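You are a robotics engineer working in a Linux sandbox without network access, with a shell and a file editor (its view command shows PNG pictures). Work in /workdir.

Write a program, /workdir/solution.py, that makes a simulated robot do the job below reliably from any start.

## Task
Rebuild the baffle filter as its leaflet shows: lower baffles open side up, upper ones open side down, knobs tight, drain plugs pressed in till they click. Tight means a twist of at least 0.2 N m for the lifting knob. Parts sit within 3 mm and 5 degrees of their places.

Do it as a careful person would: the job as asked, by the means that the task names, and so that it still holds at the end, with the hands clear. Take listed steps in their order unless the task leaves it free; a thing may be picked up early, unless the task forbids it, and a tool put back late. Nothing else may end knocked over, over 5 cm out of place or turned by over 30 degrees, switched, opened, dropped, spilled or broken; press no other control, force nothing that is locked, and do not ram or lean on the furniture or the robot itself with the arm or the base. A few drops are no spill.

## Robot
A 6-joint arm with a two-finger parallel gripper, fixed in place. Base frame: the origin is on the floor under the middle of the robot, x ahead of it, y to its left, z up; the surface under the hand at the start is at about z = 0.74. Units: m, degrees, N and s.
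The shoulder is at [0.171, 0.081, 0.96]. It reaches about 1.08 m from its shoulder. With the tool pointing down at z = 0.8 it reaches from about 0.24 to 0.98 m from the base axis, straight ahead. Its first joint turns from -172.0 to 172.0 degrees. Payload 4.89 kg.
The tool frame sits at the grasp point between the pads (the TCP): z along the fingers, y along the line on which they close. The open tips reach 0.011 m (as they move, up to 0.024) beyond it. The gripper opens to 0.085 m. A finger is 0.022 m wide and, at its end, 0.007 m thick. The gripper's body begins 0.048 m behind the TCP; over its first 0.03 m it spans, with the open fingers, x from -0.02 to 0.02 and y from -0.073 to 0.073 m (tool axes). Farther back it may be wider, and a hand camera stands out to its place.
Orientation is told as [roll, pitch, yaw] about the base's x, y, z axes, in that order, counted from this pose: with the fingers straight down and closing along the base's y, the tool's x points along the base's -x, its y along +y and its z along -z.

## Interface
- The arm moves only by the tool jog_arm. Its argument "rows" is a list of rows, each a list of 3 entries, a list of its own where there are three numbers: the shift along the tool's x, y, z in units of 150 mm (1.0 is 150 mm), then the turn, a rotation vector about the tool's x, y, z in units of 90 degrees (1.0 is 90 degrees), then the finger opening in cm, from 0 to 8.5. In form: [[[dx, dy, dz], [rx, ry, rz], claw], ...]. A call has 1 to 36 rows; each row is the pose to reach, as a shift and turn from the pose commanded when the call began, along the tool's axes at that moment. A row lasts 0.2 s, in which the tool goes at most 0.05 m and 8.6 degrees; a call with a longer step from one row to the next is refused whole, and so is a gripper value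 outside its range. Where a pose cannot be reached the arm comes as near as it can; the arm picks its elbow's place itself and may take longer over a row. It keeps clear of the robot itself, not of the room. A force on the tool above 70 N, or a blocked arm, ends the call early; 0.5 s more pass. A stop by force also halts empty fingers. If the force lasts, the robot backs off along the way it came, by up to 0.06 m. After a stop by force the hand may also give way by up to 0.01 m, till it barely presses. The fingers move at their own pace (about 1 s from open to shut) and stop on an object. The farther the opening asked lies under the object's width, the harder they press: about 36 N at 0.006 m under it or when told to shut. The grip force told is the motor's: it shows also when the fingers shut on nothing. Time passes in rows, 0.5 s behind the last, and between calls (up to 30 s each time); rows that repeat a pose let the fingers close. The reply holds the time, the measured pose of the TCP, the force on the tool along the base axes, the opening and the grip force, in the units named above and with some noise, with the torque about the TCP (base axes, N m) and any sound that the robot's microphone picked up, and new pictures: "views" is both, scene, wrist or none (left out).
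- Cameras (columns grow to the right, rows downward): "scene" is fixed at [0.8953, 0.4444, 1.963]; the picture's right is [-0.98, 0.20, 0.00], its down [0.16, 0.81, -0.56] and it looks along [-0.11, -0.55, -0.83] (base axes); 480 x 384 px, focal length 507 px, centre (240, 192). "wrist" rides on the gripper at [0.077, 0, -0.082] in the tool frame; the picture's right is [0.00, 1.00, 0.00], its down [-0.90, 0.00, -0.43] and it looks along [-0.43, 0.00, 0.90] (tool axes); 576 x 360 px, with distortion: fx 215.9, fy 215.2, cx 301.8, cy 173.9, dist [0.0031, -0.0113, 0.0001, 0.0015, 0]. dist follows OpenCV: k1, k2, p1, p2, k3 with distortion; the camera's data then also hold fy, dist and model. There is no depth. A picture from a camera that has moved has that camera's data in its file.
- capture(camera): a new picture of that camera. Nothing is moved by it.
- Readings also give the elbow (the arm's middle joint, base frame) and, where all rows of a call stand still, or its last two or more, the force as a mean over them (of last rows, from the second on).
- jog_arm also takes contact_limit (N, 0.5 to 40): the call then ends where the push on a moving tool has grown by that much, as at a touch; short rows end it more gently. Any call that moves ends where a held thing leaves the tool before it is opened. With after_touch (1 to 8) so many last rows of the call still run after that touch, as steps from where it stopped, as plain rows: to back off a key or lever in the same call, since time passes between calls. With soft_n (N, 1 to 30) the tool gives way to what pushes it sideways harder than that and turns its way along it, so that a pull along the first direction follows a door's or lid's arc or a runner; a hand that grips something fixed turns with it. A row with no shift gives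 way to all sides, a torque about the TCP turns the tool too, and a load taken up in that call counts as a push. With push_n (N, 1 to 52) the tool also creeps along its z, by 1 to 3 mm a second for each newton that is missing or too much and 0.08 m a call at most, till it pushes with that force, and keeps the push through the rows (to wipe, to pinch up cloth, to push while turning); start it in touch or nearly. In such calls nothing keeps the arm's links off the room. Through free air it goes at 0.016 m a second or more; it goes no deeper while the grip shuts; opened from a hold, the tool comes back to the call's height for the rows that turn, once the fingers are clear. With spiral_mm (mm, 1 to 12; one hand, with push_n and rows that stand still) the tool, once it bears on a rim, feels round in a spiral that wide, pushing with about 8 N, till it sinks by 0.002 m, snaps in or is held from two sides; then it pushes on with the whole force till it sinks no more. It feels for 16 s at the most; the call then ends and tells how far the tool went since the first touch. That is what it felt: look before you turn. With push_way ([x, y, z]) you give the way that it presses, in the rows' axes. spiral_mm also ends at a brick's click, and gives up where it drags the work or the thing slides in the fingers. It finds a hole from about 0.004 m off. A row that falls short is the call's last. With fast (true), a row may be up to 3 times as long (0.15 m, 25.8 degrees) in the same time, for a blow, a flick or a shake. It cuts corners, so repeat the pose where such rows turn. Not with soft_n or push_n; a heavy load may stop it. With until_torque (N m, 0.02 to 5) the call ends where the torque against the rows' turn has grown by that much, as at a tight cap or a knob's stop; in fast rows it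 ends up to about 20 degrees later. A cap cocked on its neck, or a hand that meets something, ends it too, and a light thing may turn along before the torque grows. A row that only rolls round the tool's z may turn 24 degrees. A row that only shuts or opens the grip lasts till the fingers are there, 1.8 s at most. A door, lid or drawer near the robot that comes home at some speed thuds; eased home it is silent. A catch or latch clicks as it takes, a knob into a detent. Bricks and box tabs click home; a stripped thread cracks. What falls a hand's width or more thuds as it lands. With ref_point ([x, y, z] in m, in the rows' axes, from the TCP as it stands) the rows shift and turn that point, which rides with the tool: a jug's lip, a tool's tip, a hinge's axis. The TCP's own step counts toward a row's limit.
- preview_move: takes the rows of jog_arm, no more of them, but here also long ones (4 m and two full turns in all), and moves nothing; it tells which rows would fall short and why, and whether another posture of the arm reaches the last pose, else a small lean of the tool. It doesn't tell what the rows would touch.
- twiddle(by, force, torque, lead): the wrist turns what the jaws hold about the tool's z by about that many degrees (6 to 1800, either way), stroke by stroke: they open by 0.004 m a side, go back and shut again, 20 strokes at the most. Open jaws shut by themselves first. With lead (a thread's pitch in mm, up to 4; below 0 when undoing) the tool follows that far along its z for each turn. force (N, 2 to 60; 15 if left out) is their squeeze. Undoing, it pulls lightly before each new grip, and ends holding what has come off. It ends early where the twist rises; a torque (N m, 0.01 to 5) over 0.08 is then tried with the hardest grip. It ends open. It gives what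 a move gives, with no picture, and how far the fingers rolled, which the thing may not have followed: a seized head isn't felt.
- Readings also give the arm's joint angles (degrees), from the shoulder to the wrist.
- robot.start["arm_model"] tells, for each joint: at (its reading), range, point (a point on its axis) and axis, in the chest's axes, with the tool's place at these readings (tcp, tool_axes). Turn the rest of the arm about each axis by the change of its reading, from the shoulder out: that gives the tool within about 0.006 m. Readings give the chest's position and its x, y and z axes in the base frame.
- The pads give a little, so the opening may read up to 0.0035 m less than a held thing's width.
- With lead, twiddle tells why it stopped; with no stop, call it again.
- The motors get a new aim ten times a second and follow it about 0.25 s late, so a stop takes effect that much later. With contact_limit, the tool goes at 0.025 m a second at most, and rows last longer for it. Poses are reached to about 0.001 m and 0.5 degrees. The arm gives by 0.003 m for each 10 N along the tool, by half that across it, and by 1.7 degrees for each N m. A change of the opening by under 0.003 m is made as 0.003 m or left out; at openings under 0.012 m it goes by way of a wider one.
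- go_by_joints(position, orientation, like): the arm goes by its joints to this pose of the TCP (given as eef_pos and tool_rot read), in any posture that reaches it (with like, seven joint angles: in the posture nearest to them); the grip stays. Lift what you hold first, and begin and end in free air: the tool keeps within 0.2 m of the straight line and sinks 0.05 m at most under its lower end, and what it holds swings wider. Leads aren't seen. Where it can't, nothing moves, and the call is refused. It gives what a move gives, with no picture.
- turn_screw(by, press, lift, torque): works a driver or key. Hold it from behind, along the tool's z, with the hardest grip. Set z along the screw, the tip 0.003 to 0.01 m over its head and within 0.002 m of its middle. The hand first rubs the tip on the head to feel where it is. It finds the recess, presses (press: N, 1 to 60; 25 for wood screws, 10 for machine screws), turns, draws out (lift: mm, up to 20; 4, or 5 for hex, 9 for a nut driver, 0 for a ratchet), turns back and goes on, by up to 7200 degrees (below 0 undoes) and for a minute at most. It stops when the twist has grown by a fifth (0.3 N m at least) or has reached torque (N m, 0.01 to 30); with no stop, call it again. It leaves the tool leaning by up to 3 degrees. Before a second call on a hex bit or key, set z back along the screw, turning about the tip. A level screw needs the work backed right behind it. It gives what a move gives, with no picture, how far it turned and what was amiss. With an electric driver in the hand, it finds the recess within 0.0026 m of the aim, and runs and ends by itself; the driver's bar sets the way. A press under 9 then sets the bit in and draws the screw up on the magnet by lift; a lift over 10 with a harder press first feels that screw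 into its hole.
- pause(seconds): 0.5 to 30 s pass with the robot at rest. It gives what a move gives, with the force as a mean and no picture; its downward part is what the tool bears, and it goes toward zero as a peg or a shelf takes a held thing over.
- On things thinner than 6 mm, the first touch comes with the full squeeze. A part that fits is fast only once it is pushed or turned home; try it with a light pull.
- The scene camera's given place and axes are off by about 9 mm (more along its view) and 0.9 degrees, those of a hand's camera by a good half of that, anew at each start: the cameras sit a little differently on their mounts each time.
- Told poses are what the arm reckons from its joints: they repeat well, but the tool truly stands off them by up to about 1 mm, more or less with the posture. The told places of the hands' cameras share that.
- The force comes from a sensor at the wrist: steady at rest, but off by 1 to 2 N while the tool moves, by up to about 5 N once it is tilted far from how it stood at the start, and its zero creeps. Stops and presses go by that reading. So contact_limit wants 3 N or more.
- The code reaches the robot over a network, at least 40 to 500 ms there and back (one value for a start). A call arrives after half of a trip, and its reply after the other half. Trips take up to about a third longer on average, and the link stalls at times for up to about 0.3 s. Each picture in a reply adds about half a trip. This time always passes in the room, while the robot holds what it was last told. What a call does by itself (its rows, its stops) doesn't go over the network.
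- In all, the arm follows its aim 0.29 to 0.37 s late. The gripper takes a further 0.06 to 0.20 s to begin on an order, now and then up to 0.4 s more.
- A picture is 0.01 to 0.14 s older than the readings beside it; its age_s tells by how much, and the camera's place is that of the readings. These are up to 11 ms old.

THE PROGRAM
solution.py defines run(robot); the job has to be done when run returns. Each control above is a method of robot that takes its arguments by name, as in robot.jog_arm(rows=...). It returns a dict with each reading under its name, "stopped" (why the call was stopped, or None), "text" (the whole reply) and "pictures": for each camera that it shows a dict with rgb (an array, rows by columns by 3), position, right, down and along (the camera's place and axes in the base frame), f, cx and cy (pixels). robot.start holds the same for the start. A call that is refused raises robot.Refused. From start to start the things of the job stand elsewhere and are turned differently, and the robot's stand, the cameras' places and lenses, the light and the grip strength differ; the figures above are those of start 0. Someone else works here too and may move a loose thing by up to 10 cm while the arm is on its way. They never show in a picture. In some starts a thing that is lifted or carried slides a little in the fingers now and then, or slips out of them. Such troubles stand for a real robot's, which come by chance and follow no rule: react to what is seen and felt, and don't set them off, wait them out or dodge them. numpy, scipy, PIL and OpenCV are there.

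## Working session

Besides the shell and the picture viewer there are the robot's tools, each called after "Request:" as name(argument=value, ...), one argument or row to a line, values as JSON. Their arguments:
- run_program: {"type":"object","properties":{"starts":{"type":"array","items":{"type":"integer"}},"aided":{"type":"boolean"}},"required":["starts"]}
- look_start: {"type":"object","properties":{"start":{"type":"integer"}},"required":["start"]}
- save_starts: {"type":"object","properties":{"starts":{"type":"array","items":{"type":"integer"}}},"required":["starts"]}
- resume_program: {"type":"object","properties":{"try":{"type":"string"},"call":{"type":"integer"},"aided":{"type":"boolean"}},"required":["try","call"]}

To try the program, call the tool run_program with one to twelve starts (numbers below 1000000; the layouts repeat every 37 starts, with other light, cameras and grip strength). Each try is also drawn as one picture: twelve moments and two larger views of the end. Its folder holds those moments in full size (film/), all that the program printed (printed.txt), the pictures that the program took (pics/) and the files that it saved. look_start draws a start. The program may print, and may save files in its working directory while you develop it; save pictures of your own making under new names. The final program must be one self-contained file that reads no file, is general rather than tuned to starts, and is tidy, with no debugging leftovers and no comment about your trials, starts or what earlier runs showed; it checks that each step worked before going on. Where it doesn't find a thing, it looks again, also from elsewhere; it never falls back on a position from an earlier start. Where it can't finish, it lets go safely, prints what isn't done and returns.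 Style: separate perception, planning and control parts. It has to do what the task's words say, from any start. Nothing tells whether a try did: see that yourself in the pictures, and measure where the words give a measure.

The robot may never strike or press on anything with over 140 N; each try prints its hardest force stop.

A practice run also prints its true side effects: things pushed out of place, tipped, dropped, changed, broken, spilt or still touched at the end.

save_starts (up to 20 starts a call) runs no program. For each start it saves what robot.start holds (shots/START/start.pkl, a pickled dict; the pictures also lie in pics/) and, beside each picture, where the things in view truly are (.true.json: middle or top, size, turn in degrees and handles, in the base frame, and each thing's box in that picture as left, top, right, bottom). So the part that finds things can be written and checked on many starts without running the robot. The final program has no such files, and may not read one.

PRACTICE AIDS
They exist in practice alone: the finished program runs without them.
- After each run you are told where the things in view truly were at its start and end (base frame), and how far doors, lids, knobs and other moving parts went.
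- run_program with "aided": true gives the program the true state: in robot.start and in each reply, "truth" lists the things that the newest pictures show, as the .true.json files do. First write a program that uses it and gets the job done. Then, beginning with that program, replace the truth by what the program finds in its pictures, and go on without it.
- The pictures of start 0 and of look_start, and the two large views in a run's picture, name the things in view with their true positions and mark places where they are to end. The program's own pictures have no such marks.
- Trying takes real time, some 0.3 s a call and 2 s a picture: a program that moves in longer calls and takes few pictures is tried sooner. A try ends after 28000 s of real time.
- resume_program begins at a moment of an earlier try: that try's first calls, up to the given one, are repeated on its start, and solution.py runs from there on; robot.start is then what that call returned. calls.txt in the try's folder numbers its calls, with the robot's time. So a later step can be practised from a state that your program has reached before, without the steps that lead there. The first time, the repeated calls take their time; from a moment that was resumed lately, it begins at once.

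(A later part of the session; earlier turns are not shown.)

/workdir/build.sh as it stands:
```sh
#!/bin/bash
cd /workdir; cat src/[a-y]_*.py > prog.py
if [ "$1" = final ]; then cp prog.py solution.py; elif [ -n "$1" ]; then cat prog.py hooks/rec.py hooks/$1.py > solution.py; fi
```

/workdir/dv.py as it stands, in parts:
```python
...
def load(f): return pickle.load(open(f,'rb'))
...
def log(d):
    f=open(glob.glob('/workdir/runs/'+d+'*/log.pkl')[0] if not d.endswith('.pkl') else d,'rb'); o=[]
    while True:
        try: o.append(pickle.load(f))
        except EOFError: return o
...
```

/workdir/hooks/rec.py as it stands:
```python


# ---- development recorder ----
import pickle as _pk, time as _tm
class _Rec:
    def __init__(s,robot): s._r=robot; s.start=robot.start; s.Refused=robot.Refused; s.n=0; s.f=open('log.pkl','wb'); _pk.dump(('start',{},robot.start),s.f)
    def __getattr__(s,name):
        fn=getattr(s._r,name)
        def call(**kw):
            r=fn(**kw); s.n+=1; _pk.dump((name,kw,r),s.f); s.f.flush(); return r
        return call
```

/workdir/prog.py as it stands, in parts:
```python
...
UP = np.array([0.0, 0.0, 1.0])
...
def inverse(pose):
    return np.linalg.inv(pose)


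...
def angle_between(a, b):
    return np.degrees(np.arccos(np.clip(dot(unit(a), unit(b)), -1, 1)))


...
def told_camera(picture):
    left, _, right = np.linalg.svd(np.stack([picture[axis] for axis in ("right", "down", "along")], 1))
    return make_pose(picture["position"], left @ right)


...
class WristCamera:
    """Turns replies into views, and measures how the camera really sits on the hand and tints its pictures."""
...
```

```bash
cd /workdir && ls runs/033_start296 runs/033_start296/pics | head -70 | tr '\n' ' '; echo; sed -n 1,3p runs/033_start296/calls.txt | cut -c1-400; wc -l runs/033_start296/calls.txt; cat mkresume.py | head -50; ls runs | grep -E 'start(0|37|74|111|148|185|222|259|296)$'
```

```text
runs/033_start296: calls.txt film film.png pics printed.txt solution.py  runs/033_start296/pics: 000_scene.json 000_scene.png 000_wrist.json 000_wrist.png 001_wrist.json 001_wrist.png 002_wrist.json 002_wrist.png 004_wrist.json 004_wrist.png 007_wrist.json 007_wrist.png 008_wrist.json 008_wrist.png 010_wrist.json 010_wrist.png 011_wrist.json 011_wrist.png 013_wrist.json 013_wrist.png 018_wrist.json 018_wrist.png 022_wrist.json 022_wrist.png 023_wrist.json 023_wrist.png 028_wrist.json 028_wrist.png 033_wrist.json 033_wrist.png 034_wrist.json 034_wrist.png 039_wrist.json 039_wrist.png 044_wrist.json 044_wrist.png 045_wrist.json 045_wrist.png 050_wrist.json 050_wrist.png 055_wrist.json 055_wrist.png 056_wrist.json 056_wrist.png 060_wrist.json 060_wrist.png 065_wrist.json 065_wrist.png 067_wrist.json 067_wrist.png 068_wrist.json 068_wrist.png 078_wrist.json 078_wrist.png 080_wrist.json 080_wrist.png 082_wrist.json 082_wrist.png 084_wrist.json 084_wrist.png 087_wrist.json 
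1 4.2 s jog_arm
2 7.8 s jog_arm
3 11.2 s jog_arm
250 runs/033_start296/calls.txt
"""mkresume.py RUN CALL [lost x y z]: builds solution.py that goes on from that call of a replayed run"""
from dv import *
import subprocess
name,call=sys.argv[1],int(sys.argv[2]); R=Run(name); d=R.S['views'][min(k for k in R.S['views'] if k>=call)]; s0=R.L[0][2]
l=lambda a:repr(np.asarray(a).tolist())
pic={k:(v.tolist() if isinstance(v,np.ndarray) else v) for k,v in s0['pictures']['wrist'].items() if k!='rgb'}
start={k:s0[k] for k in ('eef_pos','tool_rot','chest position','arm_model')}
lost=[float(x) for x in sys.argv[4:7]]
open('hooks/res.py','w').write(open('hooks/dbg.py').read()+f'''
_S0={start!r}; _S0['pictures']={{'wrist':{{**{pic!r},'rgb':np.zeros((360,576,3),np.uint8)}}}}
def run(robot):
    _R[0]=robot=_Rec(robot); K={{k.name:k for k in (BAFFLE,BAR,KNOB,PLUG)}}
    sc=Scout.__new__(Scout); sc.robot,sc.arm,sc.eyes=robot,Arm(robot),defaultdict(list)
    sc.camera,sc.kinematics=WristCamera(_S0),Kinematics(_S0); sc.camera.mount=np.array({l(d['mount'])}); sc.camera.calibrated=True
    st=sc.stock=Stock(np.array({l(d['bench'])}),np.array({l(d['frame'])})); st.filled=[x for x in SEATS if x.name in {d['filled']!r}]
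    st.loose=[Thing(K[k].shape,np.array(p),K[k]) for k,p in {[(k,p.tolist()) for k,p in d['loose']]!r}]
    f=Fitter(sc); todo=[x for x in SEATS if not st.holds(x)]
    try:
        if {lost!r}:
            f.last_seen[todo[0].kind]=np.array({lost!r}); f.counted=st.count(todo[0].kind)+1; f.regroup(todo[0],None)
        for seat in todo[:_SEATS[0]]: f.fill(seat); print('done',seat.name)
    except (Stuck,Setback,Interrupted) as e: print('stuck',e)
    sc.arm.lift(0.08)
_SEATS=[{os.environ.get('N',20)}]
''')
subprocess.run(['./build.sh','res'])
009_start0
022_start148
029_start222
030_start259
033_start296
```

View /workdir/runs/033_start296/film.png

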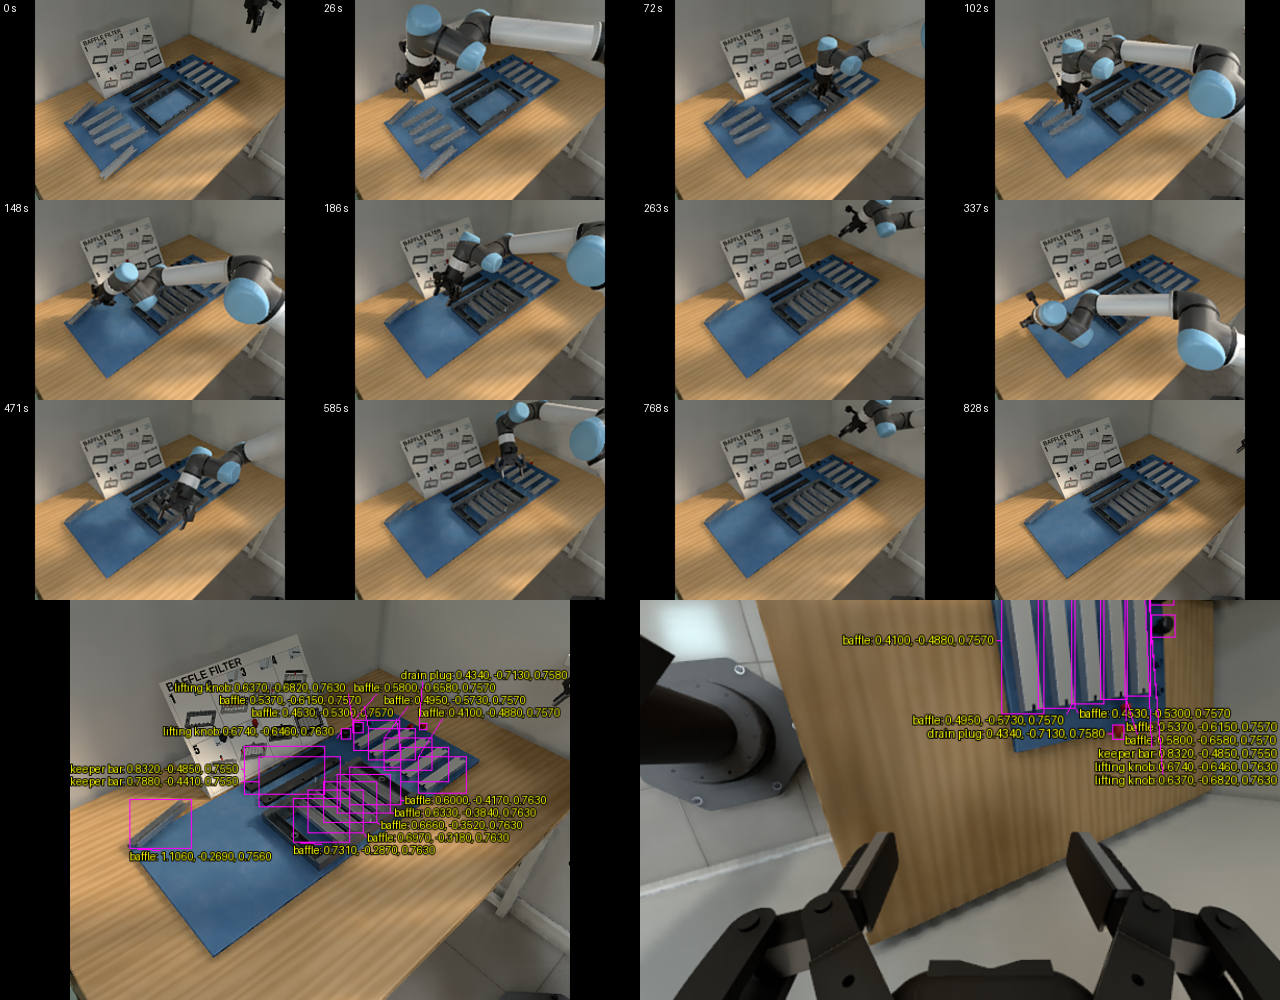

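```bash
cd /workdir && sed -n 64,84p runs/033_start296/calls.txt | tr '\n' ';'; echo; cat runs/033_start296/pics/067_wrist.json | tr -d ' \n' | cut -c1-600; echo; python3 - <<'E'
from PIL import Image
ims=[Image.open(f'runs/033_start296/pics/{n}_wrist.png').convert('RGB') for n in ('067','068','078','080')]
W=Image.new('RGB',(1152,720))
for i,m in enumerate(ims): W.paste(m,((i%2)*576,(i//2)*360))
W.save('v/a296.png')
E
for r in 009_start0 022_start148 029_start222 030_start259; do echo $r; grep -n -A6 'lower baffle 6' runs/$r/trace.txt | cut -c1-170 | head -14; done; cat dv.py
```

```text
64 185.9 s jog_arm;65 188.6 s jog_arm;66 192.3 s jog_arm;67 196.5 s jog_arm;68 198.2 s jog_arm;69 203.4 s jog_arm;70 206.7 s jog_arm;71 209.7 s jog_arm;72 215.8 s jog_arm;73 218.3 s jog_arm;74 221.9 s jog_arm;75 224.0 s jog_arm;76 228.8 s jog_arm;77 231.9 s jog_arm;78 234.7 s jog_arm;79 237.5 s jog_arm;80 241.4 s jog_arm;81 244.4 s jog_arm;82 249.2 s jog_arm;83 252.5 s jog_arm;84 257.2 s jog_arm;
{"position":[1.019,-0.1343,0.8914],"right":[0.6962,-0.3174,0.6439],"down":[-0.6256,-0.7082,0.3273],"along":[0.352,-0.6307,-0.6916],"f":215.9,"cx":301.8,"cy":173.9,"fy":215.2,"dist":[0.0031,-0.0113,0.0001,0.0015,0],"model":"radial","age_s":0.117}

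009_start0
022_start148
50:54/180 approach lower baffle 6 baffle[1094, -265, 757]/0 lean 40>0 w1+16 cost 12.0
51-55/191 feel False left -0.2,0.5,0.4 F 0.9,2.3,0.4
52-56/192 pick w 1.9 d 0.4,0,-0.5 r 0,0,0
53-57/195 measure_held d 0.5,0,-0.3 r 0,-0.2,0 s0.64
54-57/195 frame True d 0.1,-0.1,0 r 0,0,0 [0.75 0.75]
55-58/199 feel True left 0.1,0.5,-4.1 F 0.3,0.9,0.9
56-59/200 lower True -0.1,-0.5,1.6
029_start222
47:48/145 approach lower baffle 6 baffle[1095, -264, 757]/0 lean 40>0 w1+16 cost 11.0
48-49/152 feel False left 0.5,0.6,-0.1 F -2.3,-2.4,1.5
49-50/153 pick w 2.1 d 0.8,0,0.2 r 0,0,0
50-51/156 measure_held d -0.2,0,0.4 r 0,-0.3,0 s0.63
51-51/156 frame True d -0.2,-0.2,0 r 0,0,0 [0.7 0.7]
52-52/159 feel True left 0.2,-0.7,-3.4 F -0.3,-0.5,1.6
53-53/160 lower True -0.2,0.8,1.5
030_start259
47:49/146 approach lower baffle 6 baffle[1094, -264, 757]/0 lean 40>0 w1+16 cost 11.0
48-50/157 feel False left -0.2,0.7,-0.2 F -1.1,0.9,-0.6
49-51/158 pick w 1.9 d 0.6,0,-0.2 r 0,0,0
50-52/161 measure_held d 0.2,0,-0.1 r 0,0.3,0 s0.61
51-52/161 frame True d -0.1,-0.1,0 r 0,0,0 [0.72 0.72]
52-53/164 feel True left -0.3,-0.4,-2.7 F 0.3,-0.2,-0.4
53-54/165 lower True 0.3,0.4,0.2
from prog import *
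import pickle,glob,time,json,sys
np.set_printoptions(precision=4,suppress=True,linewidth=200)
def load(f): return pickle.load(open(f,'rb'))
def canvas(view,s=2,g=0.7): return cv2.resize(((view.rgb[:,:,::-1]/255.)**g*255).astype('uint8'),None,fx=s,fy=s,interpolation=cv2.INTER_CUBIC)
def draw(img,view,shape,pose,col=(0,255,0),r=1):
    s=img.shape[0]/view.rgb.shape[0]
    i=shape.visible(carry(inverse(pose),view.eye)); uv=view.project(carry(pose,shape.points[i]))
    for u in (uv+.5)*s-.5: cv2.circle(img,tuple(np.round(u).astype(int)),r,col,-1)
    return img
def outline(img,mask,col=(0,0,255)):
    m=cv2.resize(mask.astype('uint8'),img.shape[1::-1],interpolation=cv2.INTER_NEAREST); cs,_=cv2.findContours(m,cv2.RETR_LIST,cv2.CHAIN_APPROX_NONE); cv2.drawContours(img,cs,-1,col,1); return img
def sheet(ims,cols,out='v/a.png'):
    H=max(i.shape[0] for i in ims);W=max(i.shape[1] for i in ims)
    ims=[cv2.copyMakeBorder(i,0,H-i.shape[0],0,W-i.shape[1],cv2.BORDER_CONSTANT) for i in ims]
    while len(ims)%cols: ims.append(np.zeros_like(ims[0]))
    cv2.imwrite('/workdir/'+out,np.vstack([np.hstack(ims[i:i+cols]) for i in range(0,len(ims),cols)]))
def tool_of(r): return make_pose(r['eef_pos'],Rotation.from_euler('xyz',r['tool_rot'],degrees=True).as_matrix())@FINGERS_DOWN
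def true_bench(s):
    T=json.load(open(f'/workdir/shots/{s%37}/pics/000_scene.true.json'))['things']
    up=[t for t in T if t['name']=='baffle' and t['tilt']==180]
    c=np.mean([t['centre'] for t in up],0); yaw=(up[0]['yaw']+270)%180-90
    f=shift(*c)@spin('z',yaw)@shift(-0.036,0.3,-0.007)
    return f@shift(0.0657),f@spin('z',90),T
def log(d):
    f=open(glob.glob('/workdir/runs/'+d+'*/log.pkl')[0] if not d.endswith('.pkl') else d,'rb'); o=[]
    while True:
        try: o.append(pickle.load(f))
        except EOFError: return o
import os
def dataset(name):
    """calibrated views of a run: cam, bench, frame, views, truth"""
    L=log(name); s=int(name.split('start')[1]); cam=WristCamera(L[0][2]); bench,frame,T=true_bench(s)
    cf=f'/workdir/v/mount_{name}.npy'
    if not os.path.exists(cf):
        V=[cam.view(r) for n,k,r in L[:4]]; F=[find_frame(v,bench) for v in V]; ok=[i for i in range(4) if F[i] is not None]
        fr=cam.calibrate([V[i] for i in ok],[F[i] for i in ok]); np.save(cf,np.stack([cam.mount,fr]))
    cam.mount,fr=np.load(cf); cam.calibrated=True
    return cam,bench,fr,[cam.view(r) for n,k,r in L if r.get('pictures',{}).get('wrist')],T
SETS=['009_start0','009_start2']+[f'010_start{s}' for s in (40, 41, 43, 45, 48, 54, 59, 65, 66, 69)]
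def crop(im,view,p,half=40):
    s=im.shape[0]/360; u=(view.project(np.array(p))+.5)*s
    return cv2.getRectSubPix(im,(int(2*half*s),int(2*half*s)),(float(u[0]),float(u[1])))
NM={BAFFLE:'baffle',BAR:'keeper bar',KNOB:'lifting knob',PLUG:'drain plug'}
def true_stock(s,rng=None):
    bench,frame,T=true_bench(s); st=Stock(bench,frame); g=Terrain(bench,[st.frame])
    for t in T:
        kind=[k for k in NM if NM[k]==t['name']]
        if not kind: continue
        kind=kind[0]; c=np.array(t['centre'])
        if kind.round:
            yaw=t['yaw'] if rng is None else rng.uniform(0,360)
            p=make_pose(c)@spin('z',yaw)@spin('y',t['tilt'])@shift(z=.0045)
        else:
            p=make_pose(c)@spin('z',t['yaw']+(90 if kind is BAFFLE else 0))@spin('x',180*(t['tilt']>90))
            if 3<t['tilt']<90: p=settled(g,kind.shape,p)
        st.loose.append(Thing(kind.shape,p,kind))
    return st
KINDS={k.name:k for k in (BAFFLE,BAR,KNOB,PLUG)}
class Run:
    def __init__(s,name):
        s.name=name; s.L=log(name); s.S=load(glob.glob(f'/workdir/v/state_{name}*.pkl')[0]); s.cam=WristCamera(s.L[0][2]); s.cam.calibrated=True
        s.cam.mount=next(iter(s.S['views'].values()))['mount']
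    def view(s,i): return s.cam.view(s.L[i][2])
    def stock(s,i):
        d=s.S['views'][i]; st=Stock(d['bench'],d['frame']); st.filled=[x for x in SEATS if x.name in d['filled']]
        st.loose=[Thing(KINDS[k].shape,p,KINDS[k]) for k,p in d['loose']]; return st
def dd(a,b,axes=np.eye(3)):
    s=step_between(a,b); return f"d{np.round(s[:3]@axes*1000,1).tolist()} r{np.round(np.degrees(s[3:]@axes),1).tolist()}"grep: runs/009_start0/trace.txt: No such file or directory
```

View /workdir/v/a296.png

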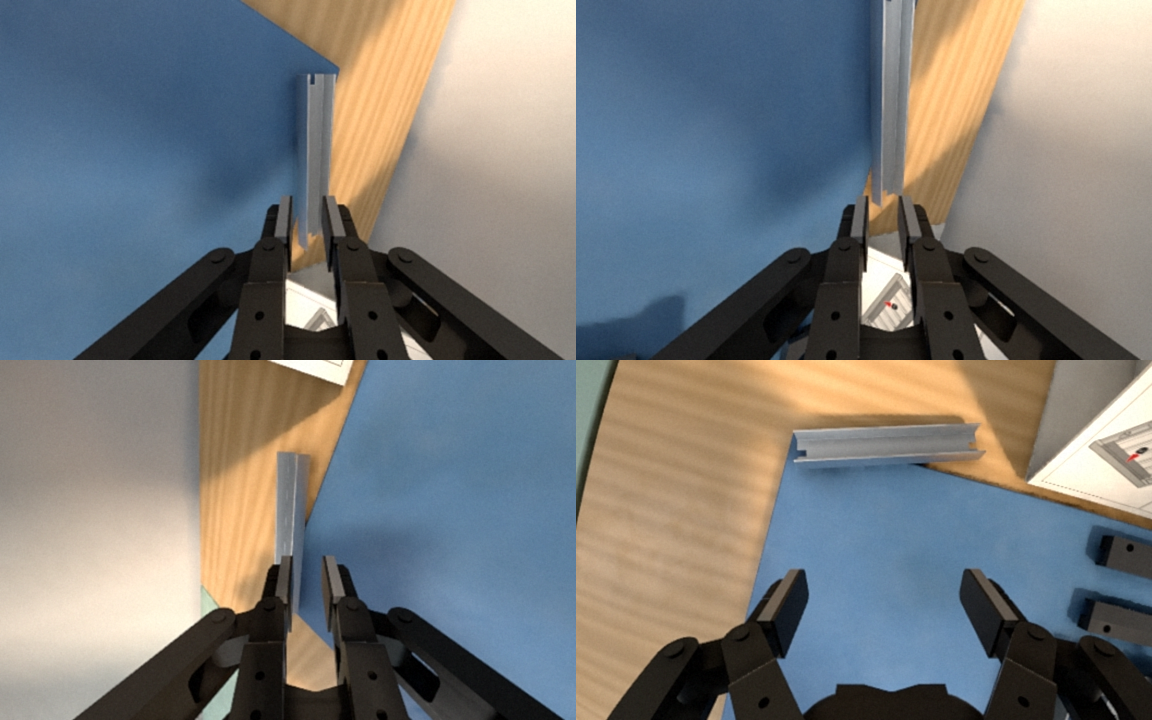

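```bash
cd /workdir && (cat hooks/dbg.py; echo 'SEATS=SEATS[:7]; _LIM[0]=3; Fitter.review=lambda s:[]') > hooks/low.py && ./build.sh low && cat replay.py
```

```text
"""Replays a run's own solution.py on its log and dumps the state at each picture to v/state_<run>.pkl"""
import sys,os,pickle,glob,types,tempfile,numpy as np
def log(d):
    f=open(d+'/log.pkl','rb'); o=[]
    while True:
        try: o.append(pickle.load(f))
        except EOFError: return o
class End(BaseException): pass
def main(name):
    d=glob.glob('/workdir/runs/'+name+'*')[0]; L=log(d); os.chdir(tempfile.mkdtemp())
    M=types.ModuleType('sol'); sys.modules['sol']=M; exec(compile(open(d+'/solution.py').read(),'sol','exec'),M.__dict__)
    class R:
        Refused=type('Refused',(Exception,),{}); start=L[0][2]; n=0
        def __getattr__(s,a):
            def call(**k):
                R.n+=1
                if R.n>=len(L): raise End()
                if a=='jog_arm' and len(k['rows'])!=len(L[R.n][1]['rows']): print('diverged at',R.n); raise End()
                return L[R.n][2]
            return call
    out={'views':{},'held':[]}; S=[None]
    v0=M.Scout.view
    def view(s):
        if s.stock: out['views'][R.n]=dict(mount=s.camera.mount,bench=s.stock.bench,frame=s.stock.frame.pose,filled=[x.name for x in s.stock.filled],loose=[(p.kind.name,p.pose) for p in s.stock.loose])
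        return v0(s)
    M.Scout.view=view; m0=M.measure_held
    def mh(v,k,h): r=m0(v,k,h); out['held'].append((R.n,k.name,h,r[0],r[1])); return r
    M.measure_held=mh
    try: M.run(R())
    except End: pass
    pickle.dump(out,open(f'/workdir/v/state_{os.path.basename(d)}.pkl','wb')); print(name,R.n,len(L),len(out['views']))
for a in sys.argv[1:]: main(a)
```

Request:
run_program(
  starts=[296],
)

```text
start 296: the program ran to its end; ended at 209 s after 73 calls; force stops 0; side effects: none; picture: runs/034_start296/film.png
truly, at the start (base frame, m): baffle middle [0.875, -0.009, 0.757], turned 143.0 degrees; baffle middle [0.851, -0.121, 0.757], turned 130.0 degrees; baffle middle [0.923, -0.139, 0.757], turned 128.0 degrees; baffle middle [0.962, -0.191, 0.757], turned -45.0 degrees; baffle middle [1.004, -0.233, 0.757], turned -45.0 degrees; baffle middle [1.095, -0.264, 0.757], turned -24.0 degrees; baffle middle [0.41, -0.488, 0.757], turned 135.0 degrees; baffle middle [0.453, -0.53, 0.757], turned 135.0 degrees; baffle middle [0.495, -0.573, 0.757], turned 135.0 degrees; baffle middle [0.537, -0.615, 0.757], turned 135.0 degrees; baffle middle [0.58, -0.658, 0.757], turned 135.0 degrees; keeper bar middle [0.788, -0.441, 0.755], turned -135.0 degrees; keeper bar middle [0.832, -0.485, 0.755], turned 45.0 degrees; lifting knob middle [0.674, -0.646, 0.763], turned -135.0 degrees; lifting knob middle [0.637, -0.682, 0.763], turned -135.0 degrees; drain plug middle [0.434, -0.713, 0.758], turned 143.0 degrees
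truly, at the end (base frame, m): baffle middle [0.633, -0.384, 0.763], turned 45.0 degrees; baffle middle [0.601, -0.417, 0.763], turned 45.0 degrees; baffle middle [0.666, -0.352, 0.763], turned 45.0 degrees; baffle middle [0.698, -0.319, 0.763], turned -135.0 degrees; baffle middle [0.73, -0.287, 0.763], turned -135.0 degrees; baffle middle [0.763, -0.255, 0.763], turned 45.0 degrees; baffle middle [0.617, -0.401, 0.771], turned -135.0 degrees; baffle middle [0.453, -0.53, 0.757], turned 135.0 degrees; baffle middle [0.495, -0.573, 0.757], turned 135.0 degrees; baffle middle [0.537, -0.615, 0.757], turned 135.0 degrees; baffle middle [0.58, -0.658, 0.757], turned 135.0 degrees; keeper bar middle [0.788, -0.441, 0.755], turned -135.0 degrees; keeper bar middle [0.832, -0.485, 0.755], turned 45.0 degrees; lifting knob middle [0.674, -0.646, 0.763], turned -135.0 degrees; lifting knob middle [0.637, -0.682, 0.763], turned -135.0 degrees; drain plug middle [0.434, -0.713, 0.758], turned 143.0 degrees
lower baffle 1: the baffle cannot be seated as it is held
The filter is rebuilt.
```

```bash
cd /workdir && grep -n -B1 -A8 'lower baffle 6' runs/034_start296/trace.txt | cut -c1-170; cat > solution.py <<'E'
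import pickle
def run(robot):
    print(robot.start["text"][:900])
    r=robot.capture(camera="wrist"); s=robot.capture(camera="scene")
    print([t for t in r.get("truth",[]) if t["name"]=="baffle" and t["centre"][0]>1.0])
    pickle.dump((robot.start,r,s),open("r.pkl","wb"))
E
```

```text
56-58/166 shows_seated True d -0.2,0.3,1.5 r 0.4,-0.4,0.2 e0.67 c0.99
57:59/170 approach lower baffle 6 baffle[1094, -264, 757]/0 lean 40>0 w1+16 cost 11.0
58-60/177 feel False left -0.2,-0.4,0 F 0.1,1.0,-0.5
59-61/178 pick w 2.0 d -0.4,0,0 r 0,0,0
60-62/181 measure_held d -0.1,0,3.7 r 0,-1.1,0 s0.65
61-62/181 frame True d 0,0,0 r 0,0,-0.1 [0.71 0.71]
62-63/184 feel False left 0.2,0.3,-1.2 F 0.5,0.2,2.8
63-63/184 lower True -0.2,-0.3,-1.3
64-65/188 frame True d -0.1,0.1,0 r 0,0,0 [0.69 0.69]
65-65/188 shows_seated True d -1.1,-0.5,2.7 r 0.7,-2.2,-0.5 e0.57 c0.99
```

Request:
resume_program(
  try="033_start296",
  call=69,
  aided=true,
)

```text
start 296: the program ran to its end; ended at 204 s after 2 calls; force stops 0; side effects: none; picture: runs/035_start296/film.png
truly, at the start (base frame, m): baffle middle [0.875, -0.009, 0.757], turned 143.0 degrees; baffle middle [0.851, -0.121, 0.757], turned 130.0 degrees; baffle middle [0.923, -0.139, 0.757], turned 128.0 degrees; baffle middle [0.962, -0.191, 0.757], turned -45.0 degrees; baffle middle [1.004, -0.233, 0.757], turned -45.0 degrees; baffle middle [1.095, -0.264, 0.757], turned -24.0 degrees; baffle middle [0.41, -0.488, 0.757], turned 135.0 degrees; baffle middle [0.453, -0.53, 0.757], turned 135.0 degrees; baffle middle [0.495, -0.573, 0.757], turned 135.0 degrees; baffle middle [0.537, -0.615, 0.757], turned 135.0 degrees; baffle middle [0.58, -0.658, 0.757], turned 135.0 degrees; keeper bar middle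 [0.788, -0.441, 0.755], turned -135.0 degrees; keeper bar middle [0.832, -0.485, 0.755], turned 45.0 degrees; lifting knob middle [0.674, -0.646, 0.763], turned -135.0 degrees; lifting knob middle [0.637, -0.682, 0.763], turned -135.0 degrees; drain plug middle [0.434, -0.713, 0.758], turned 143.0 degrees
truly, at the end (base frame, m): baffle middle [0.633, -0.384, 0.763], turned 45.0 degrees; baffle middle [0.6, -0.417, 0.763], turned 45.0 degrees; baffle middle [0.666, -0.352, 0.763], turned 45.0 degrees; baffle middle [0.697, -0.318, 0.763], turned -135.0 degrees; baffle middle [0.731, -0.287, 0.763], turned -135.0 degrees; baffle middle [1.106, -0.269, 0.756], turned -25.0 degrees; baffle middle [0.41, -0.488, 0.757], turned 135.0 degrees; baffle middle [0.453, -0.53, 0.757], turned 135.0 degrees; baffle middle [0.495, -0.573, 0.757], turned 135.0 degrees; baffle middle [0.537, -0.615, 0.757], turned 135.0 degrees; baffle middle [0.58, -0.658, 0.757], turned 135.0 degrees; keeper bar middle [0.788, -0.441, 0.755], turned -135.0 degrees; keeper bar middle [0.832, -0.485, 0.755], turned 45.0 degrees; lifting knob middle [0.674, -0.646, 0.763], turned -135.0 degrees; lifting knob middle [0.637, -0.682, 0.763], turned -135.0 degrees; drain plug middle [0.434, -0.713, 0.758], turned 143.0 degrees
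time_s: 203.4
eef_pos: [0.8438, 0.0534, 1.0038]
tool_rot: [-0.1, 12.1, -45.0]
force: [0.5, -0.9, 0.7]
mean force: [0.26, -0.61, 0.92]
torque: [0.09, 0.06, 0.04]
gripper_width: 0.0852
grip_force: 0.1
joint angles: [-8.1, 48.6, 0.0, 39.0, 77.8, 82.9, 36.3]
elbow: [0.377, -0.038, 1.241]
joints allow a turn about the tool's z of: [130.0, -210.0]
chest position: [-0.0, 0.0001, 0.9602]
chest axes: [[1.0, 0.0001, 0.0], [-0.0001, 1.0, 0.0], [0.0, 0.0, 1.0]]
[{'name': 'baffle', 'centre': [1.106, -0.269, 0.756], 'size': [0.03, 0.17, 0.014], 'yaw': -25.0, 'tilt': 12, 'foot_top_z': [0.74, 0.771]}]
```

Request:
resume_program(
  try="033_start296",
  call=70,
  aided=true,
)

```text
start 296: the program ran to its end; ended at 207 s after 2 calls; force stops 0; side effects: none; picture: runs/036_start296/film.png
truly, at the start (base frame, m): baffle middle [0.875, -0.009, 0.757], turned 143.0 degrees; baffle middle [0.851, -0.121, 0.757], turned 130.0 degrees; baffle middle [0.923, -0.139, 0.757], turned 128.0 degrees; baffle middle [0.962, -0.191, 0.757], turned -45.0 degrees; baffle middle [1.004, -0.233, 0.757], turned -45.0 degrees; baffle middle [1.095, -0.264, 0.757], turned -24.0 degrees; baffle middle [0.41, -0.488, 0.757], turned 135.0 degrees; baffle middle [0.453, -0.53, 0.757], turned 135.0 degrees; baffle middle [0.495, -0.573, 0.757], turned 135.0 degrees; baffle middle [0.537, -0.615, 0.757], turned 135.0 degrees; baffle middle [0.58, -0.658, 0.757], turned 135.0 degrees; keeper bar middle [0.788, -0.441, 0.755], turned -135.0 degrees; keeper bar middle [0.832, -0.485, 0.755], turned 45.0 degrees; lifting knob middle [0.674, -0.646, 0.763], turned -135.0 degrees; lifting knob middle [0.637, -0.682, 0.763], turned -135.0 degrees; drain plug middle [0.434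, -0.713, 0.758], turned 143.0 degrees
truly, at the end (base frame, m): baffle middle [0.633, -0.384, 0.763], turned 45.0 degrees; baffle middle [0.6, -0.417, 0.763], turned 45.0 degrees; baffle middle [0.666, -0.352, 0.763], turned 45.0 degrees; baffle middle [0.697, -0.318, 0.763], turned -135.0 degrees; baffle middle [0.731, -0.287, 0.763], turned -135.0 degrees; baffle middle [1.106, -0.269, 0.756], turned -25.0 degrees; baffle middle [0.41, -0.488, 0.757], turned 135.0 degrees; baffle middle [0.453, -0.53, 0.757], turned 135.0 degrees; baffle middle [0.495, -0.573, 0.757], turned 135.0 degrees; baffle middle [0.537, -0.615, 0.757], turned 135.0 degrees; baffle middle [0.58, -0.658, 0.757], turned 135.0 degrees; keeper bar middle [0.788, -0.441, 0.755], turned -135.0 degrees; keeper bar middle [0.832, -0.485, 0.755], turned 45.0 degrees; lifting knob middle [0.674, -0.646, 0.763], turned -135.0 degrees; lifting knob middle [0.637, -0.682, 0.763], turned -135.0 degrees; drain plug middle [0.434, -0.713, 0.758], turned 143.0 degrees
time_s: 206.7
eef_pos: [0.5684, -0.2231, 0.9546]
tool_rot: [0.0, 11.9, -45.0]
force: [0.0, -0.4, 1.3]
mean force: [-0.33, -0.85, 1.16]
torque: [0.01, 0.01, 0.04]
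gripper_width: 0.0852
grip_force: 0.1
joint angles: [-38.3, 17.5, 0.0, 95.5, 101.3, 88.6, 6.6]
elbow: [0.165, -0.074, 1.365]
joints allow a turn about the tool's z of: [160.0, -180.0]
chest position: [-0.0, 0.0001, 0.9602]
chest axes: [[1.0, 0.0, 0.0], [0.0, 1.0, 0.0], [0.0, 0.0, 1.0]]
[{'name': 'baffle', 'centre': [1.106, -0.269, 0.756], 'size': [0.03, 0.17, 0.014], 'yaw': -25.0, 'tilt': 12, 'foot_top_z': [0.74, 0.771]}]
```

Request:
resume_program(
  try="033_start296",
  call=61,
  aided=true,
)

```text
start 296: the program ran to its end; ended at 179 s after 2 calls; force stops 0; side effects: none; picture: runs/037_start296/film.png
truly, at the start (base frame, m): baffle middle [0.875, -0.009, 0.757], turned 143.0 degrees; baffle middle [0.851, -0.121, 0.757], turned 130.0 degrees; baffle middle [0.923, -0.139, 0.757], turned 128.0 degrees; baffle middle [0.962, -0.191, 0.757], turned -45.0 degrees; baffle middle [1.004, -0.233, 0.757], turned -45.0 degrees; baffle middle [1.095, -0.264, 0.757], turned -24.0 degrees; baffle middle [0.41, -0.488, 0.757], turned 135.0 degrees; baffle middle [0.453, -0.53, 0.757], turned 135.0 degrees; baffle middle [0.495, -0.573, 0.757], turned 135.0 degrees; baffle middle [0.537, -0.615, 0.757], turned 135.0 degrees; baffle middle [0.58, -0.658, 0.757], turned 135.0 degrees; keeper bar middle [0.788, -0.441, 0.755], turned -135.0 degrees; keeper bar middle [0.832, -0.485, 0.755], turned 45.0 degrees; lifting knob middle [0.674, -0.646, 0.763], turned -135.0 degrees; lifting knob middle [0.637, -0.682, 0.763], turned -135.0 degrees; drain plug middle [0.434, -0.713, 0.758], turned 143.0 degrees
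truly, at the end (base frame, m): baffle middle [0.633, -0.384, 0.763], turned 45.0 degrees; baffle middle [0.6, -0.417, 0.763], turned 45.0 degrees; baffle middle [0.666, -0.352, 0.763], turned 45.0 degrees; baffle middle [0.697, -0.318, 0.763], turned -135.0 degrees; baffle middle [0.731, -0.287, 0.763], turned -135.0 degrees; baffle middle [1.106, -0.269, 0.756], turned -25.0 degrees; baffle middle [0.495, -0.573, 0.757], turned 135.0 degrees; baffle middle [0.537, -0.615, 0.757], turned 135.0 degrees; baffle middle [0.58, -0.658, 0.757], turned 135.0 degrees; keeper bar middle [0.788, -0.441, 0.755], turned -135.0 degrees; keeper bar middle [0.832, -0.485, 0.755], turned 45.0 degrees; lifting knob middle [0.674, -0.646, 0.763], turned -135.0 degrees; lifting knob middle [0.637, -0.682, 0.763], turned -135.0 degrees; drain plug middle [0.434, -0.713, 0.758], turned 143.0 degrees; filter board middle [0.728, -0.382, 0.75], turned -135.0 degrees; filter frame middle [0.682, -0.335, 0.775], turned -135.0 degrees
time_s: 178.6
eef_pos: [1.0455, -0.1356, 0.8927]
tool_rot: [0.0, 35.9, 135.1]
force: [-0.6, -0.1, -0.4]
mean force: [-0.2, 0.28, -0.66]
torque: [-0.01, -0.05, 0.09]
gripper_width: 0.0852
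grip_force: 0.1
joint angles: [-11.0, 71.2, 0.0, 27.6, 129.8, 109.1, -151.4]
elbow: [0.456, -0.07, 1.097]
joints allow a turn about the tool's z of: [320.0, -20.0]
chest position: [-0.0, 0.0001, 0.9602]
chest axes: [[1.0, 0.0, 0.0], [0.0, 1.0, 0.0], [0.0, 0.0, 1.0]]
[{'name': 'baffle', 'centre': [1.106, -0.269, 0.756], 'size': [0.03, 0.17, 0.014], 'yaw': -25.0, 'tilt': 12, 'foot_top_z': [0.74, 0.771]}]
```

Request:
resume_program(
  try="033_start296",
  call=62,
  aided=true,
)

```text
start 296: the program ran to its end; ended at 182 s after 2 calls; force stops 0; side effects: none; picture: runs/038_start296/film.png
truly, at the start (base frame, m): baffle middle [0.875, -0.009, 0.757], turned 143.0 degrees; baffle middle [0.851, -0.121, 0.757], turned 130.0 degrees; baffle middle [0.923, -0.139, 0.757], turned 128.0 degrees; baffle middle [0.962, -0.191, 0.757], turned -45.0 degrees; baffle middle [1.004, -0.233, 0.757], turned -45.0 degrees; baffle middle [1.095, -0.264, 0.757], turned -24.0 degrees; baffle middle [0.41, -0.488, 0.757], turned 135.0 degrees; baffle middle [0.453, -0.53, 0.757], turned 135.0 degrees; baffle middle [0.495, -0.573, 0.757], turned 135.0 degrees; baffle middle [0.537, -0.615, 0.757], turned 135.0 degrees; baffle middle [0.58, -0.658, 0.757], turned 135.0 degrees; keeper bar middle [0.788, -0.441, 0.755], turned -135.0 degrees; keeper bar middle [0.832, -0.485, 0.755], turned 45.0 degrees; lifting knob middle [0.674, -0.646, 0.763], turned -135.0 degrees; lifting knob middle [0.637, -0.682, 0.763], turned -135.0 degrees; drain plug middle [0.434, -0.713, 0.758], turned 143.0 degrees
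truly, at the end (base frame, m): baffle middle [0.633, -0.384, 0.763], turned 45.0 degrees; baffle middle [0.6, -0.417, 0.763], turned 45.0 degrees; baffle middle [0.666, -0.352, 0.763], turned 45.0 degrees; baffle middle [0.697, -0.318, 0.763], turned -135.0 degrees; baffle middle [0.731, -0.287, 0.763], turned -135.0 degrees; baffle middle [1.106, -0.269, 0.756], turned -25.0 degrees; baffle middle [0.41, -0.488, 0.757], turned 135.0 degrees; baffle middle [0.453, -0.53, 0.757], turned 135.0 degrees; baffle middle [0.495, -0.573, 0.757], turned 135.0 degrees; baffle middle [0.537, -0.615, 0.757], turned 135.0 degrees; baffle middle [0.58, -0.658, 0.757], turned 135.0 degrees; keeper bar middle [0.788, -0.441, 0.755], turned -135.0 degrees; keeper bar middle [0.832, -0.485, 0.755], turned 45.0 degrees; filter board middle [0.728, -0.382, 0.75], turned -135.0 degrees; filter frame middle [0.682, -0.335, 0.775], turned -135.0 degrees; filter leaflet middle [0.932, -0.585, 0.873], turned -135.0 degrees
time_s: 181.9
eef_pos: [0.9737, -0.1899, 0.8798]
tool_rot: [-6.3, -26.5, 11.3]
force: [-1.0, 0.3, 0.2]
torque: [-0.05, -0.07, 0.02]
gripper_width: 0.0852
grip_force: 0.1
joint angles: [-22.3, 57.1, 0.0, 53.7, 136.6, 81.1, -30.1]
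elbow: [0.393, -0.129, 1.1911]
joints allow a turn about the tool's z of: [200.0, -140.0]
chest position: [-0.0, 0.0001, 0.9602]
chest axes: [[1.0, -0.0001, 0.0], [0.0001, 1.0, 0.0], [0.0, 0.0, 1.0]]
[{'name': 'baffle', 'centre': [1.106, -0.269, 0.756], 'size': [0.03, 0.17, 0.014], 'yaw': -25.0, 'tilt': 12, 'foot_top_z': [0.74, 0.771]}]
```

```bash
cd /workdir && sed -n 44,64p runs/033_start296/calls.txt | tr '\n' ';'; echo; export OMP_NUM_THREADS=1; python3 - <<'E'
from dv import *
s=load('shots/0/start.pkl') if os.path.exists('shots/0/start.pkl') else None
L=log('034_start296'); cam=WristCamera(L[0][2])
for f in sorted(glob.glob('runs/033_start296/pics/*_wrist.json'))[17:30]:
    p=json.load(open(f)); t=told_camera(p)@inverse(cam.told_mount); print(f[-14:-11],t[:3,3],angle_between(t[:3,2],-UP).round(0))
for i in range(55,62): print(i,L[i][2]['time_s'],L[i][2]['eef_pos'],L[i][2]['tool_rot'],L[i][2]['gripper_width'],'pictures' in L[i][2] and list(L[i][2]['pictures']))
E
```

```text
44 134.8 s jog_arm;45 135.8 s jog_arm;46 137.3 s jog_arm;47 139.4 s jog_arm;48 142.7 s jog_arm;49 148.0 s jog_arm;50 152.4 s jog_arm;51 155.9 s jog_arm;52 157.2 s jog_arm;53 158.6 s jog_arm;54 160.1 s jog_arm;55 161.2 s jog_arm;56 164.1 s jog_arm;57 166.0 s jog_arm;58 170.0 s jog_arm;59 173.3 s jog_arm;60 175.4 s jog_arm;61 178.6 s jog_arm;62 181.9 s jog_arm;63 184.4 s jog_arm;64 185.9 s jog_arm;
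045 [ 0.9432 -0.2099  0.8446] 12.0
050 [ 0.689  -0.3095  0.8351] 12.0
055 [ 0.6812 -0.3     0.8511] 11.0
056 [ 0.9619 -0.2546  0.8442] 10.0
060 [ 0.6985 -0.2544  0.834 ] 0.0
065 [ 0.7027 -0.2573  0.8563] 2.0
067 [ 1.0361 -0.2254  0.8291] 40.0
068 [ 1.0146 -0.2768  0.8296] 40.0
078 [ 1.0211 -0.2598  0.8285] 40.0
080 [ 1.0167 -0.2081  0.8469] 24.0
082 [ 1.0251 -0.146   0.9132] 36.0
084 [ 1.0467 -0.1374  0.8939] 36.0
087 [ 0.8971 -0.2496  0.8667] 36.0
55 161.7 [0.6995, -0.2561, 0.787] [0.0, 2.6, -45.0] 0.03 []
56 162.6 [0.6997, -0.2561, 0.7883] [0.1, 2.7, -45.1] 0.03 []
57 164.0 [0.6997, -0.2561, 0.7883] [0.1, 2.7, -45.1] 0.0372 []
58 166.1 [0.7022, -0.2584, 0.853] [0.1, 2.7, -45.1] 0.0372 ['wrist']
59 169.5 [1.0336, -0.2248, 0.8264] [39.6, 0.2, -114.2] 0.0172 ['wrist']
60 177.0 [1.0727, -0.2429, 0.7775] [39.5, 0.2, -114.2] 0.0172 []
61 178.3 [1.0725, -0.243, 0.7773] [39.7, 0.1, -114.2] 0.002 []
```

Request:
resume_program(
  try="033_start296",
  call=51,
  aided=true,
)

```text
start 296: the program ran to its end; ended at 156 s after 2 calls; force stops 0; side effects: none; picture: runs/039_start296/film.png
truly, at the start (base frame, m): baffle middle [0.875, -0.009, 0.757], turned 143.0 degrees; baffle middle [0.851, -0.121, 0.757], turned 130.0 degrees; baffle middle [0.923, -0.139, 0.757], turned 128.0 degrees; baffle middle [0.962, -0.191, 0.757], turned -45.0 degrees; baffle middle [1.004, -0.233, 0.757], turned -45.0 degrees; baffle middle [1.095, -0.264, 0.757], turned -24.0 degrees; baffle middle [0.41, -0.488, 0.757], turned 135.0 degrees; baffle middle [0.453, -0.53, 0.757], turned 135.0 degrees; baffle middle [0.495, -0.573, 0.757], turned 135.0 degrees; baffle middle [0.537, -0.615, 0.757], turned 135.0 degrees; baffle middle [0.58, -0.658, 0.757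], turned 135.0 degrees; keeper bar middle [0.788, -0.441, 0.755], turned -135.0 degrees; keeper bar middle [0.832, -0.485, 0.755], turned 45.0 degrees; lifting knob middle [0.674, -0.646, 0.763], turned -135.0 degrees; lifting knob middle [0.637, -0.682, 0.763], turned -135.0 degrees; drain plug middle [0.434, -0.713, 0.758], turned 143.0 degrees
truly, at the end (base frame, m): baffle middle [0.633, -0.384, 0.763], turned 45.0 degrees; baffle middle [0.6, -0.417, 0.763], turned 45.0 degrees; baffle middle [0.666, -0.352, 0.763], turned 45.0 degrees; baffle middle [0.697, -0.318, 0.763], turned -135.0 degrees; baffle middle [0.731, -0.287, 0.763], turned -135.0 degrees; baffle middle [1.095, -0.264, 0.757], turned -24.0 degrees; baffle middle [0.453, -0.53, 0.757], turned 135.0 degrees; baffle middle [0.495, -0.573, 0.757], turned 135.0 degrees; baffle middle [0.537, -0.615, 0.757], turned 135.0 degrees; baffle middle [0.58, -0.658, 0.757], turned 135.0 degrees; keeper bar middle [0.832, -0.485, 0.755], turned 45.0 degrees; lifting knob middle [0.674, -0.646, 0.763], turned -135.0 degrees; lifting knob middle [0.637, -0.682, 0.763], turned -135.0 degrees; drain plug middle [0.434, -0.713, 0.758], turned 143.0 degrees; filter leaflet middle [0.932, -0.585, 0.873], turned -135.0 degrees; filter board middle [0.728, -0.382, 0.75], turned -135.0 degrees
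time_s: 155.9
eef_pos: [1.0588, -0.2757, 0.7786]
tool_rot: [40.1, 0.1, -113.9]
force: [-0.5, 0.8, -0.1]
torque: [-0.11, -0.02, 0.0]
gripper_width: 0.0175
grip_force: 0.1
joint angles: [-22.7, 82.4, 0.0, 25.0, 147.5, 90.8, 91.0]
elbow: [0.451, -0.156, 1.0161]
joints allow a turn about the tool's z of: [80.0, -260.0]
chest position: [-0.0, 0.0001, 0.9602]
chest axes: [[1.0, 0.0, 0.0], [0.0, 1.0, 0.0], [0.0, 0.0, 1.0]]
[{'name': 'baffle', 'centre': [1.095, -0.264, 0.757], 'size': [0.03, 0.17, 0.014], 'yaw': -24.0, 'tilt': 0, 'foot_top_z': [0.75, 0.764]}]
```

Request:
resume_program(
  try="033_start296",
  call=52,
  aided=true,
)

```text
start 296: the program ran to its end; ended at 158 s after 2 calls; force stops 0; side effects: none; picture: runs/040_start296/film.png
truly, at the start (base frame, m): baffle middle [0.875, -0.009, 0.757], turned 143.0 degrees; baffle middle [0.851, -0.121, 0.757], turned 130.0 degrees; baffle middle [0.923, -0.139, 0.757], turned 128.0 degrees; baffle middle [0.962, -0.191, 0.757], turned -45.0 degrees; baffle middle [1.004, -0.233, 0.757], turned -45.0 degrees; baffle middle [1.095, -0.264, 0.757], turned -24.0 degrees; baffle middle [0.41, -0.488, 0.757], turned 135.0 degrees; baffle middle [0.453, -0.53, 0.757], turned 135.0 degrees; baffle middle [0.495, -0.573, 0.757], turned 135.0 degrees; baffle middle [0.537, -0.615, 0.757], turned 135.0 degrees; baffle middle [0.58, -0.658, 0.757], turned 135.0 degrees; keeper bar middle [0.788, -0.441, 0.755], turned -135.0 degrees; keeper bar middle [0.832, -0.485, 0.755], turned 45.0 degrees; lifting knob middle [0.674, -0.646, 0.763], turned -135.0 degrees; lifting knob middle [0.637, -0.682, 0.763], turned -135.0 degrees; drain plug middle [0.434, -0.713, 0.758], turned 143.0 degrees
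truly, at the end (base frame, m): baffle middle [0.633, -0.384, 0.763], turned 45.0 degrees; baffle middle [0.6, -0.417, 0.763], turned 45.0 degrees; baffle middle [0.666, -0.352, 0.763], turned 45.0 degrees; baffle middle [0.697, -0.318, 0.763], turned -135.0 degrees; baffle middle [0.731, -0.287, 0.763], turned -135.0 degrees; baffle middle [1.106, -0.269, 0.756], turned -25.0 degrees; baffle middle [0.453, -0.53, 0.757], turned 135.0 degrees; baffle middle [0.495, -0.573, 0.757], turned 135.0 degrees; baffle middle [0.537, -0.615, 0.757], turned 135.0 degrees; baffle middle [0.58, -0.658, 0.757], turned 135.0 degrees; keeper bar middle [0.832, -0.485, 0.755], turned 45.0 degrees; lifting knob middle [0.674, -0.646, 0.763], turned -135.0 degrees; lifting knob middle [0.637, -0.682, 0.763], turned -135.0 degrees; drain plug middle [0.434, -0.713, 0.758], turned 143.0 degrees; filter leaflet middle [0.932, -0.585, 0.873], turned -135.0 degrees; filter board middle [0.728, -0.382, 0.75], turned -135.0 degrees
time_s: 157.2
eef_pos: [1.0586, -0.2758, 0.7792]
tool_rot: [40.2, 0.1, -113.9]
force: [0.4, 0.2, -0.2]
mean force: [-0.52, 0.66, -0.02]
torque: [-0.01, 0.07, 0.03]
gripper_width: 0.0
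grip_force: 22.8
joint angles: [-22.7, 82.3, 0.0, 25.1, 147.6, 90.8, 91.0]
elbow: [0.451, -0.156, 1.017]
joints allow a turn about the tool's z of: [80.0, -260.0]
chest position: [-0.0, 0.0001, 0.9602]
chest axes: [[1.0, 0.0, 0.0], [0.0, 1.0, 0.0], [0.0, 0.0, 1.0]]
[{'name': 'baffle', 'centre': [1.106, -0.269, 0.756], 'size': [0.03, 0.17, 0.014], 'yaw': -25.0, 'tilt': 12, 'foot_top_z': [0.74, 0.771]}]
```

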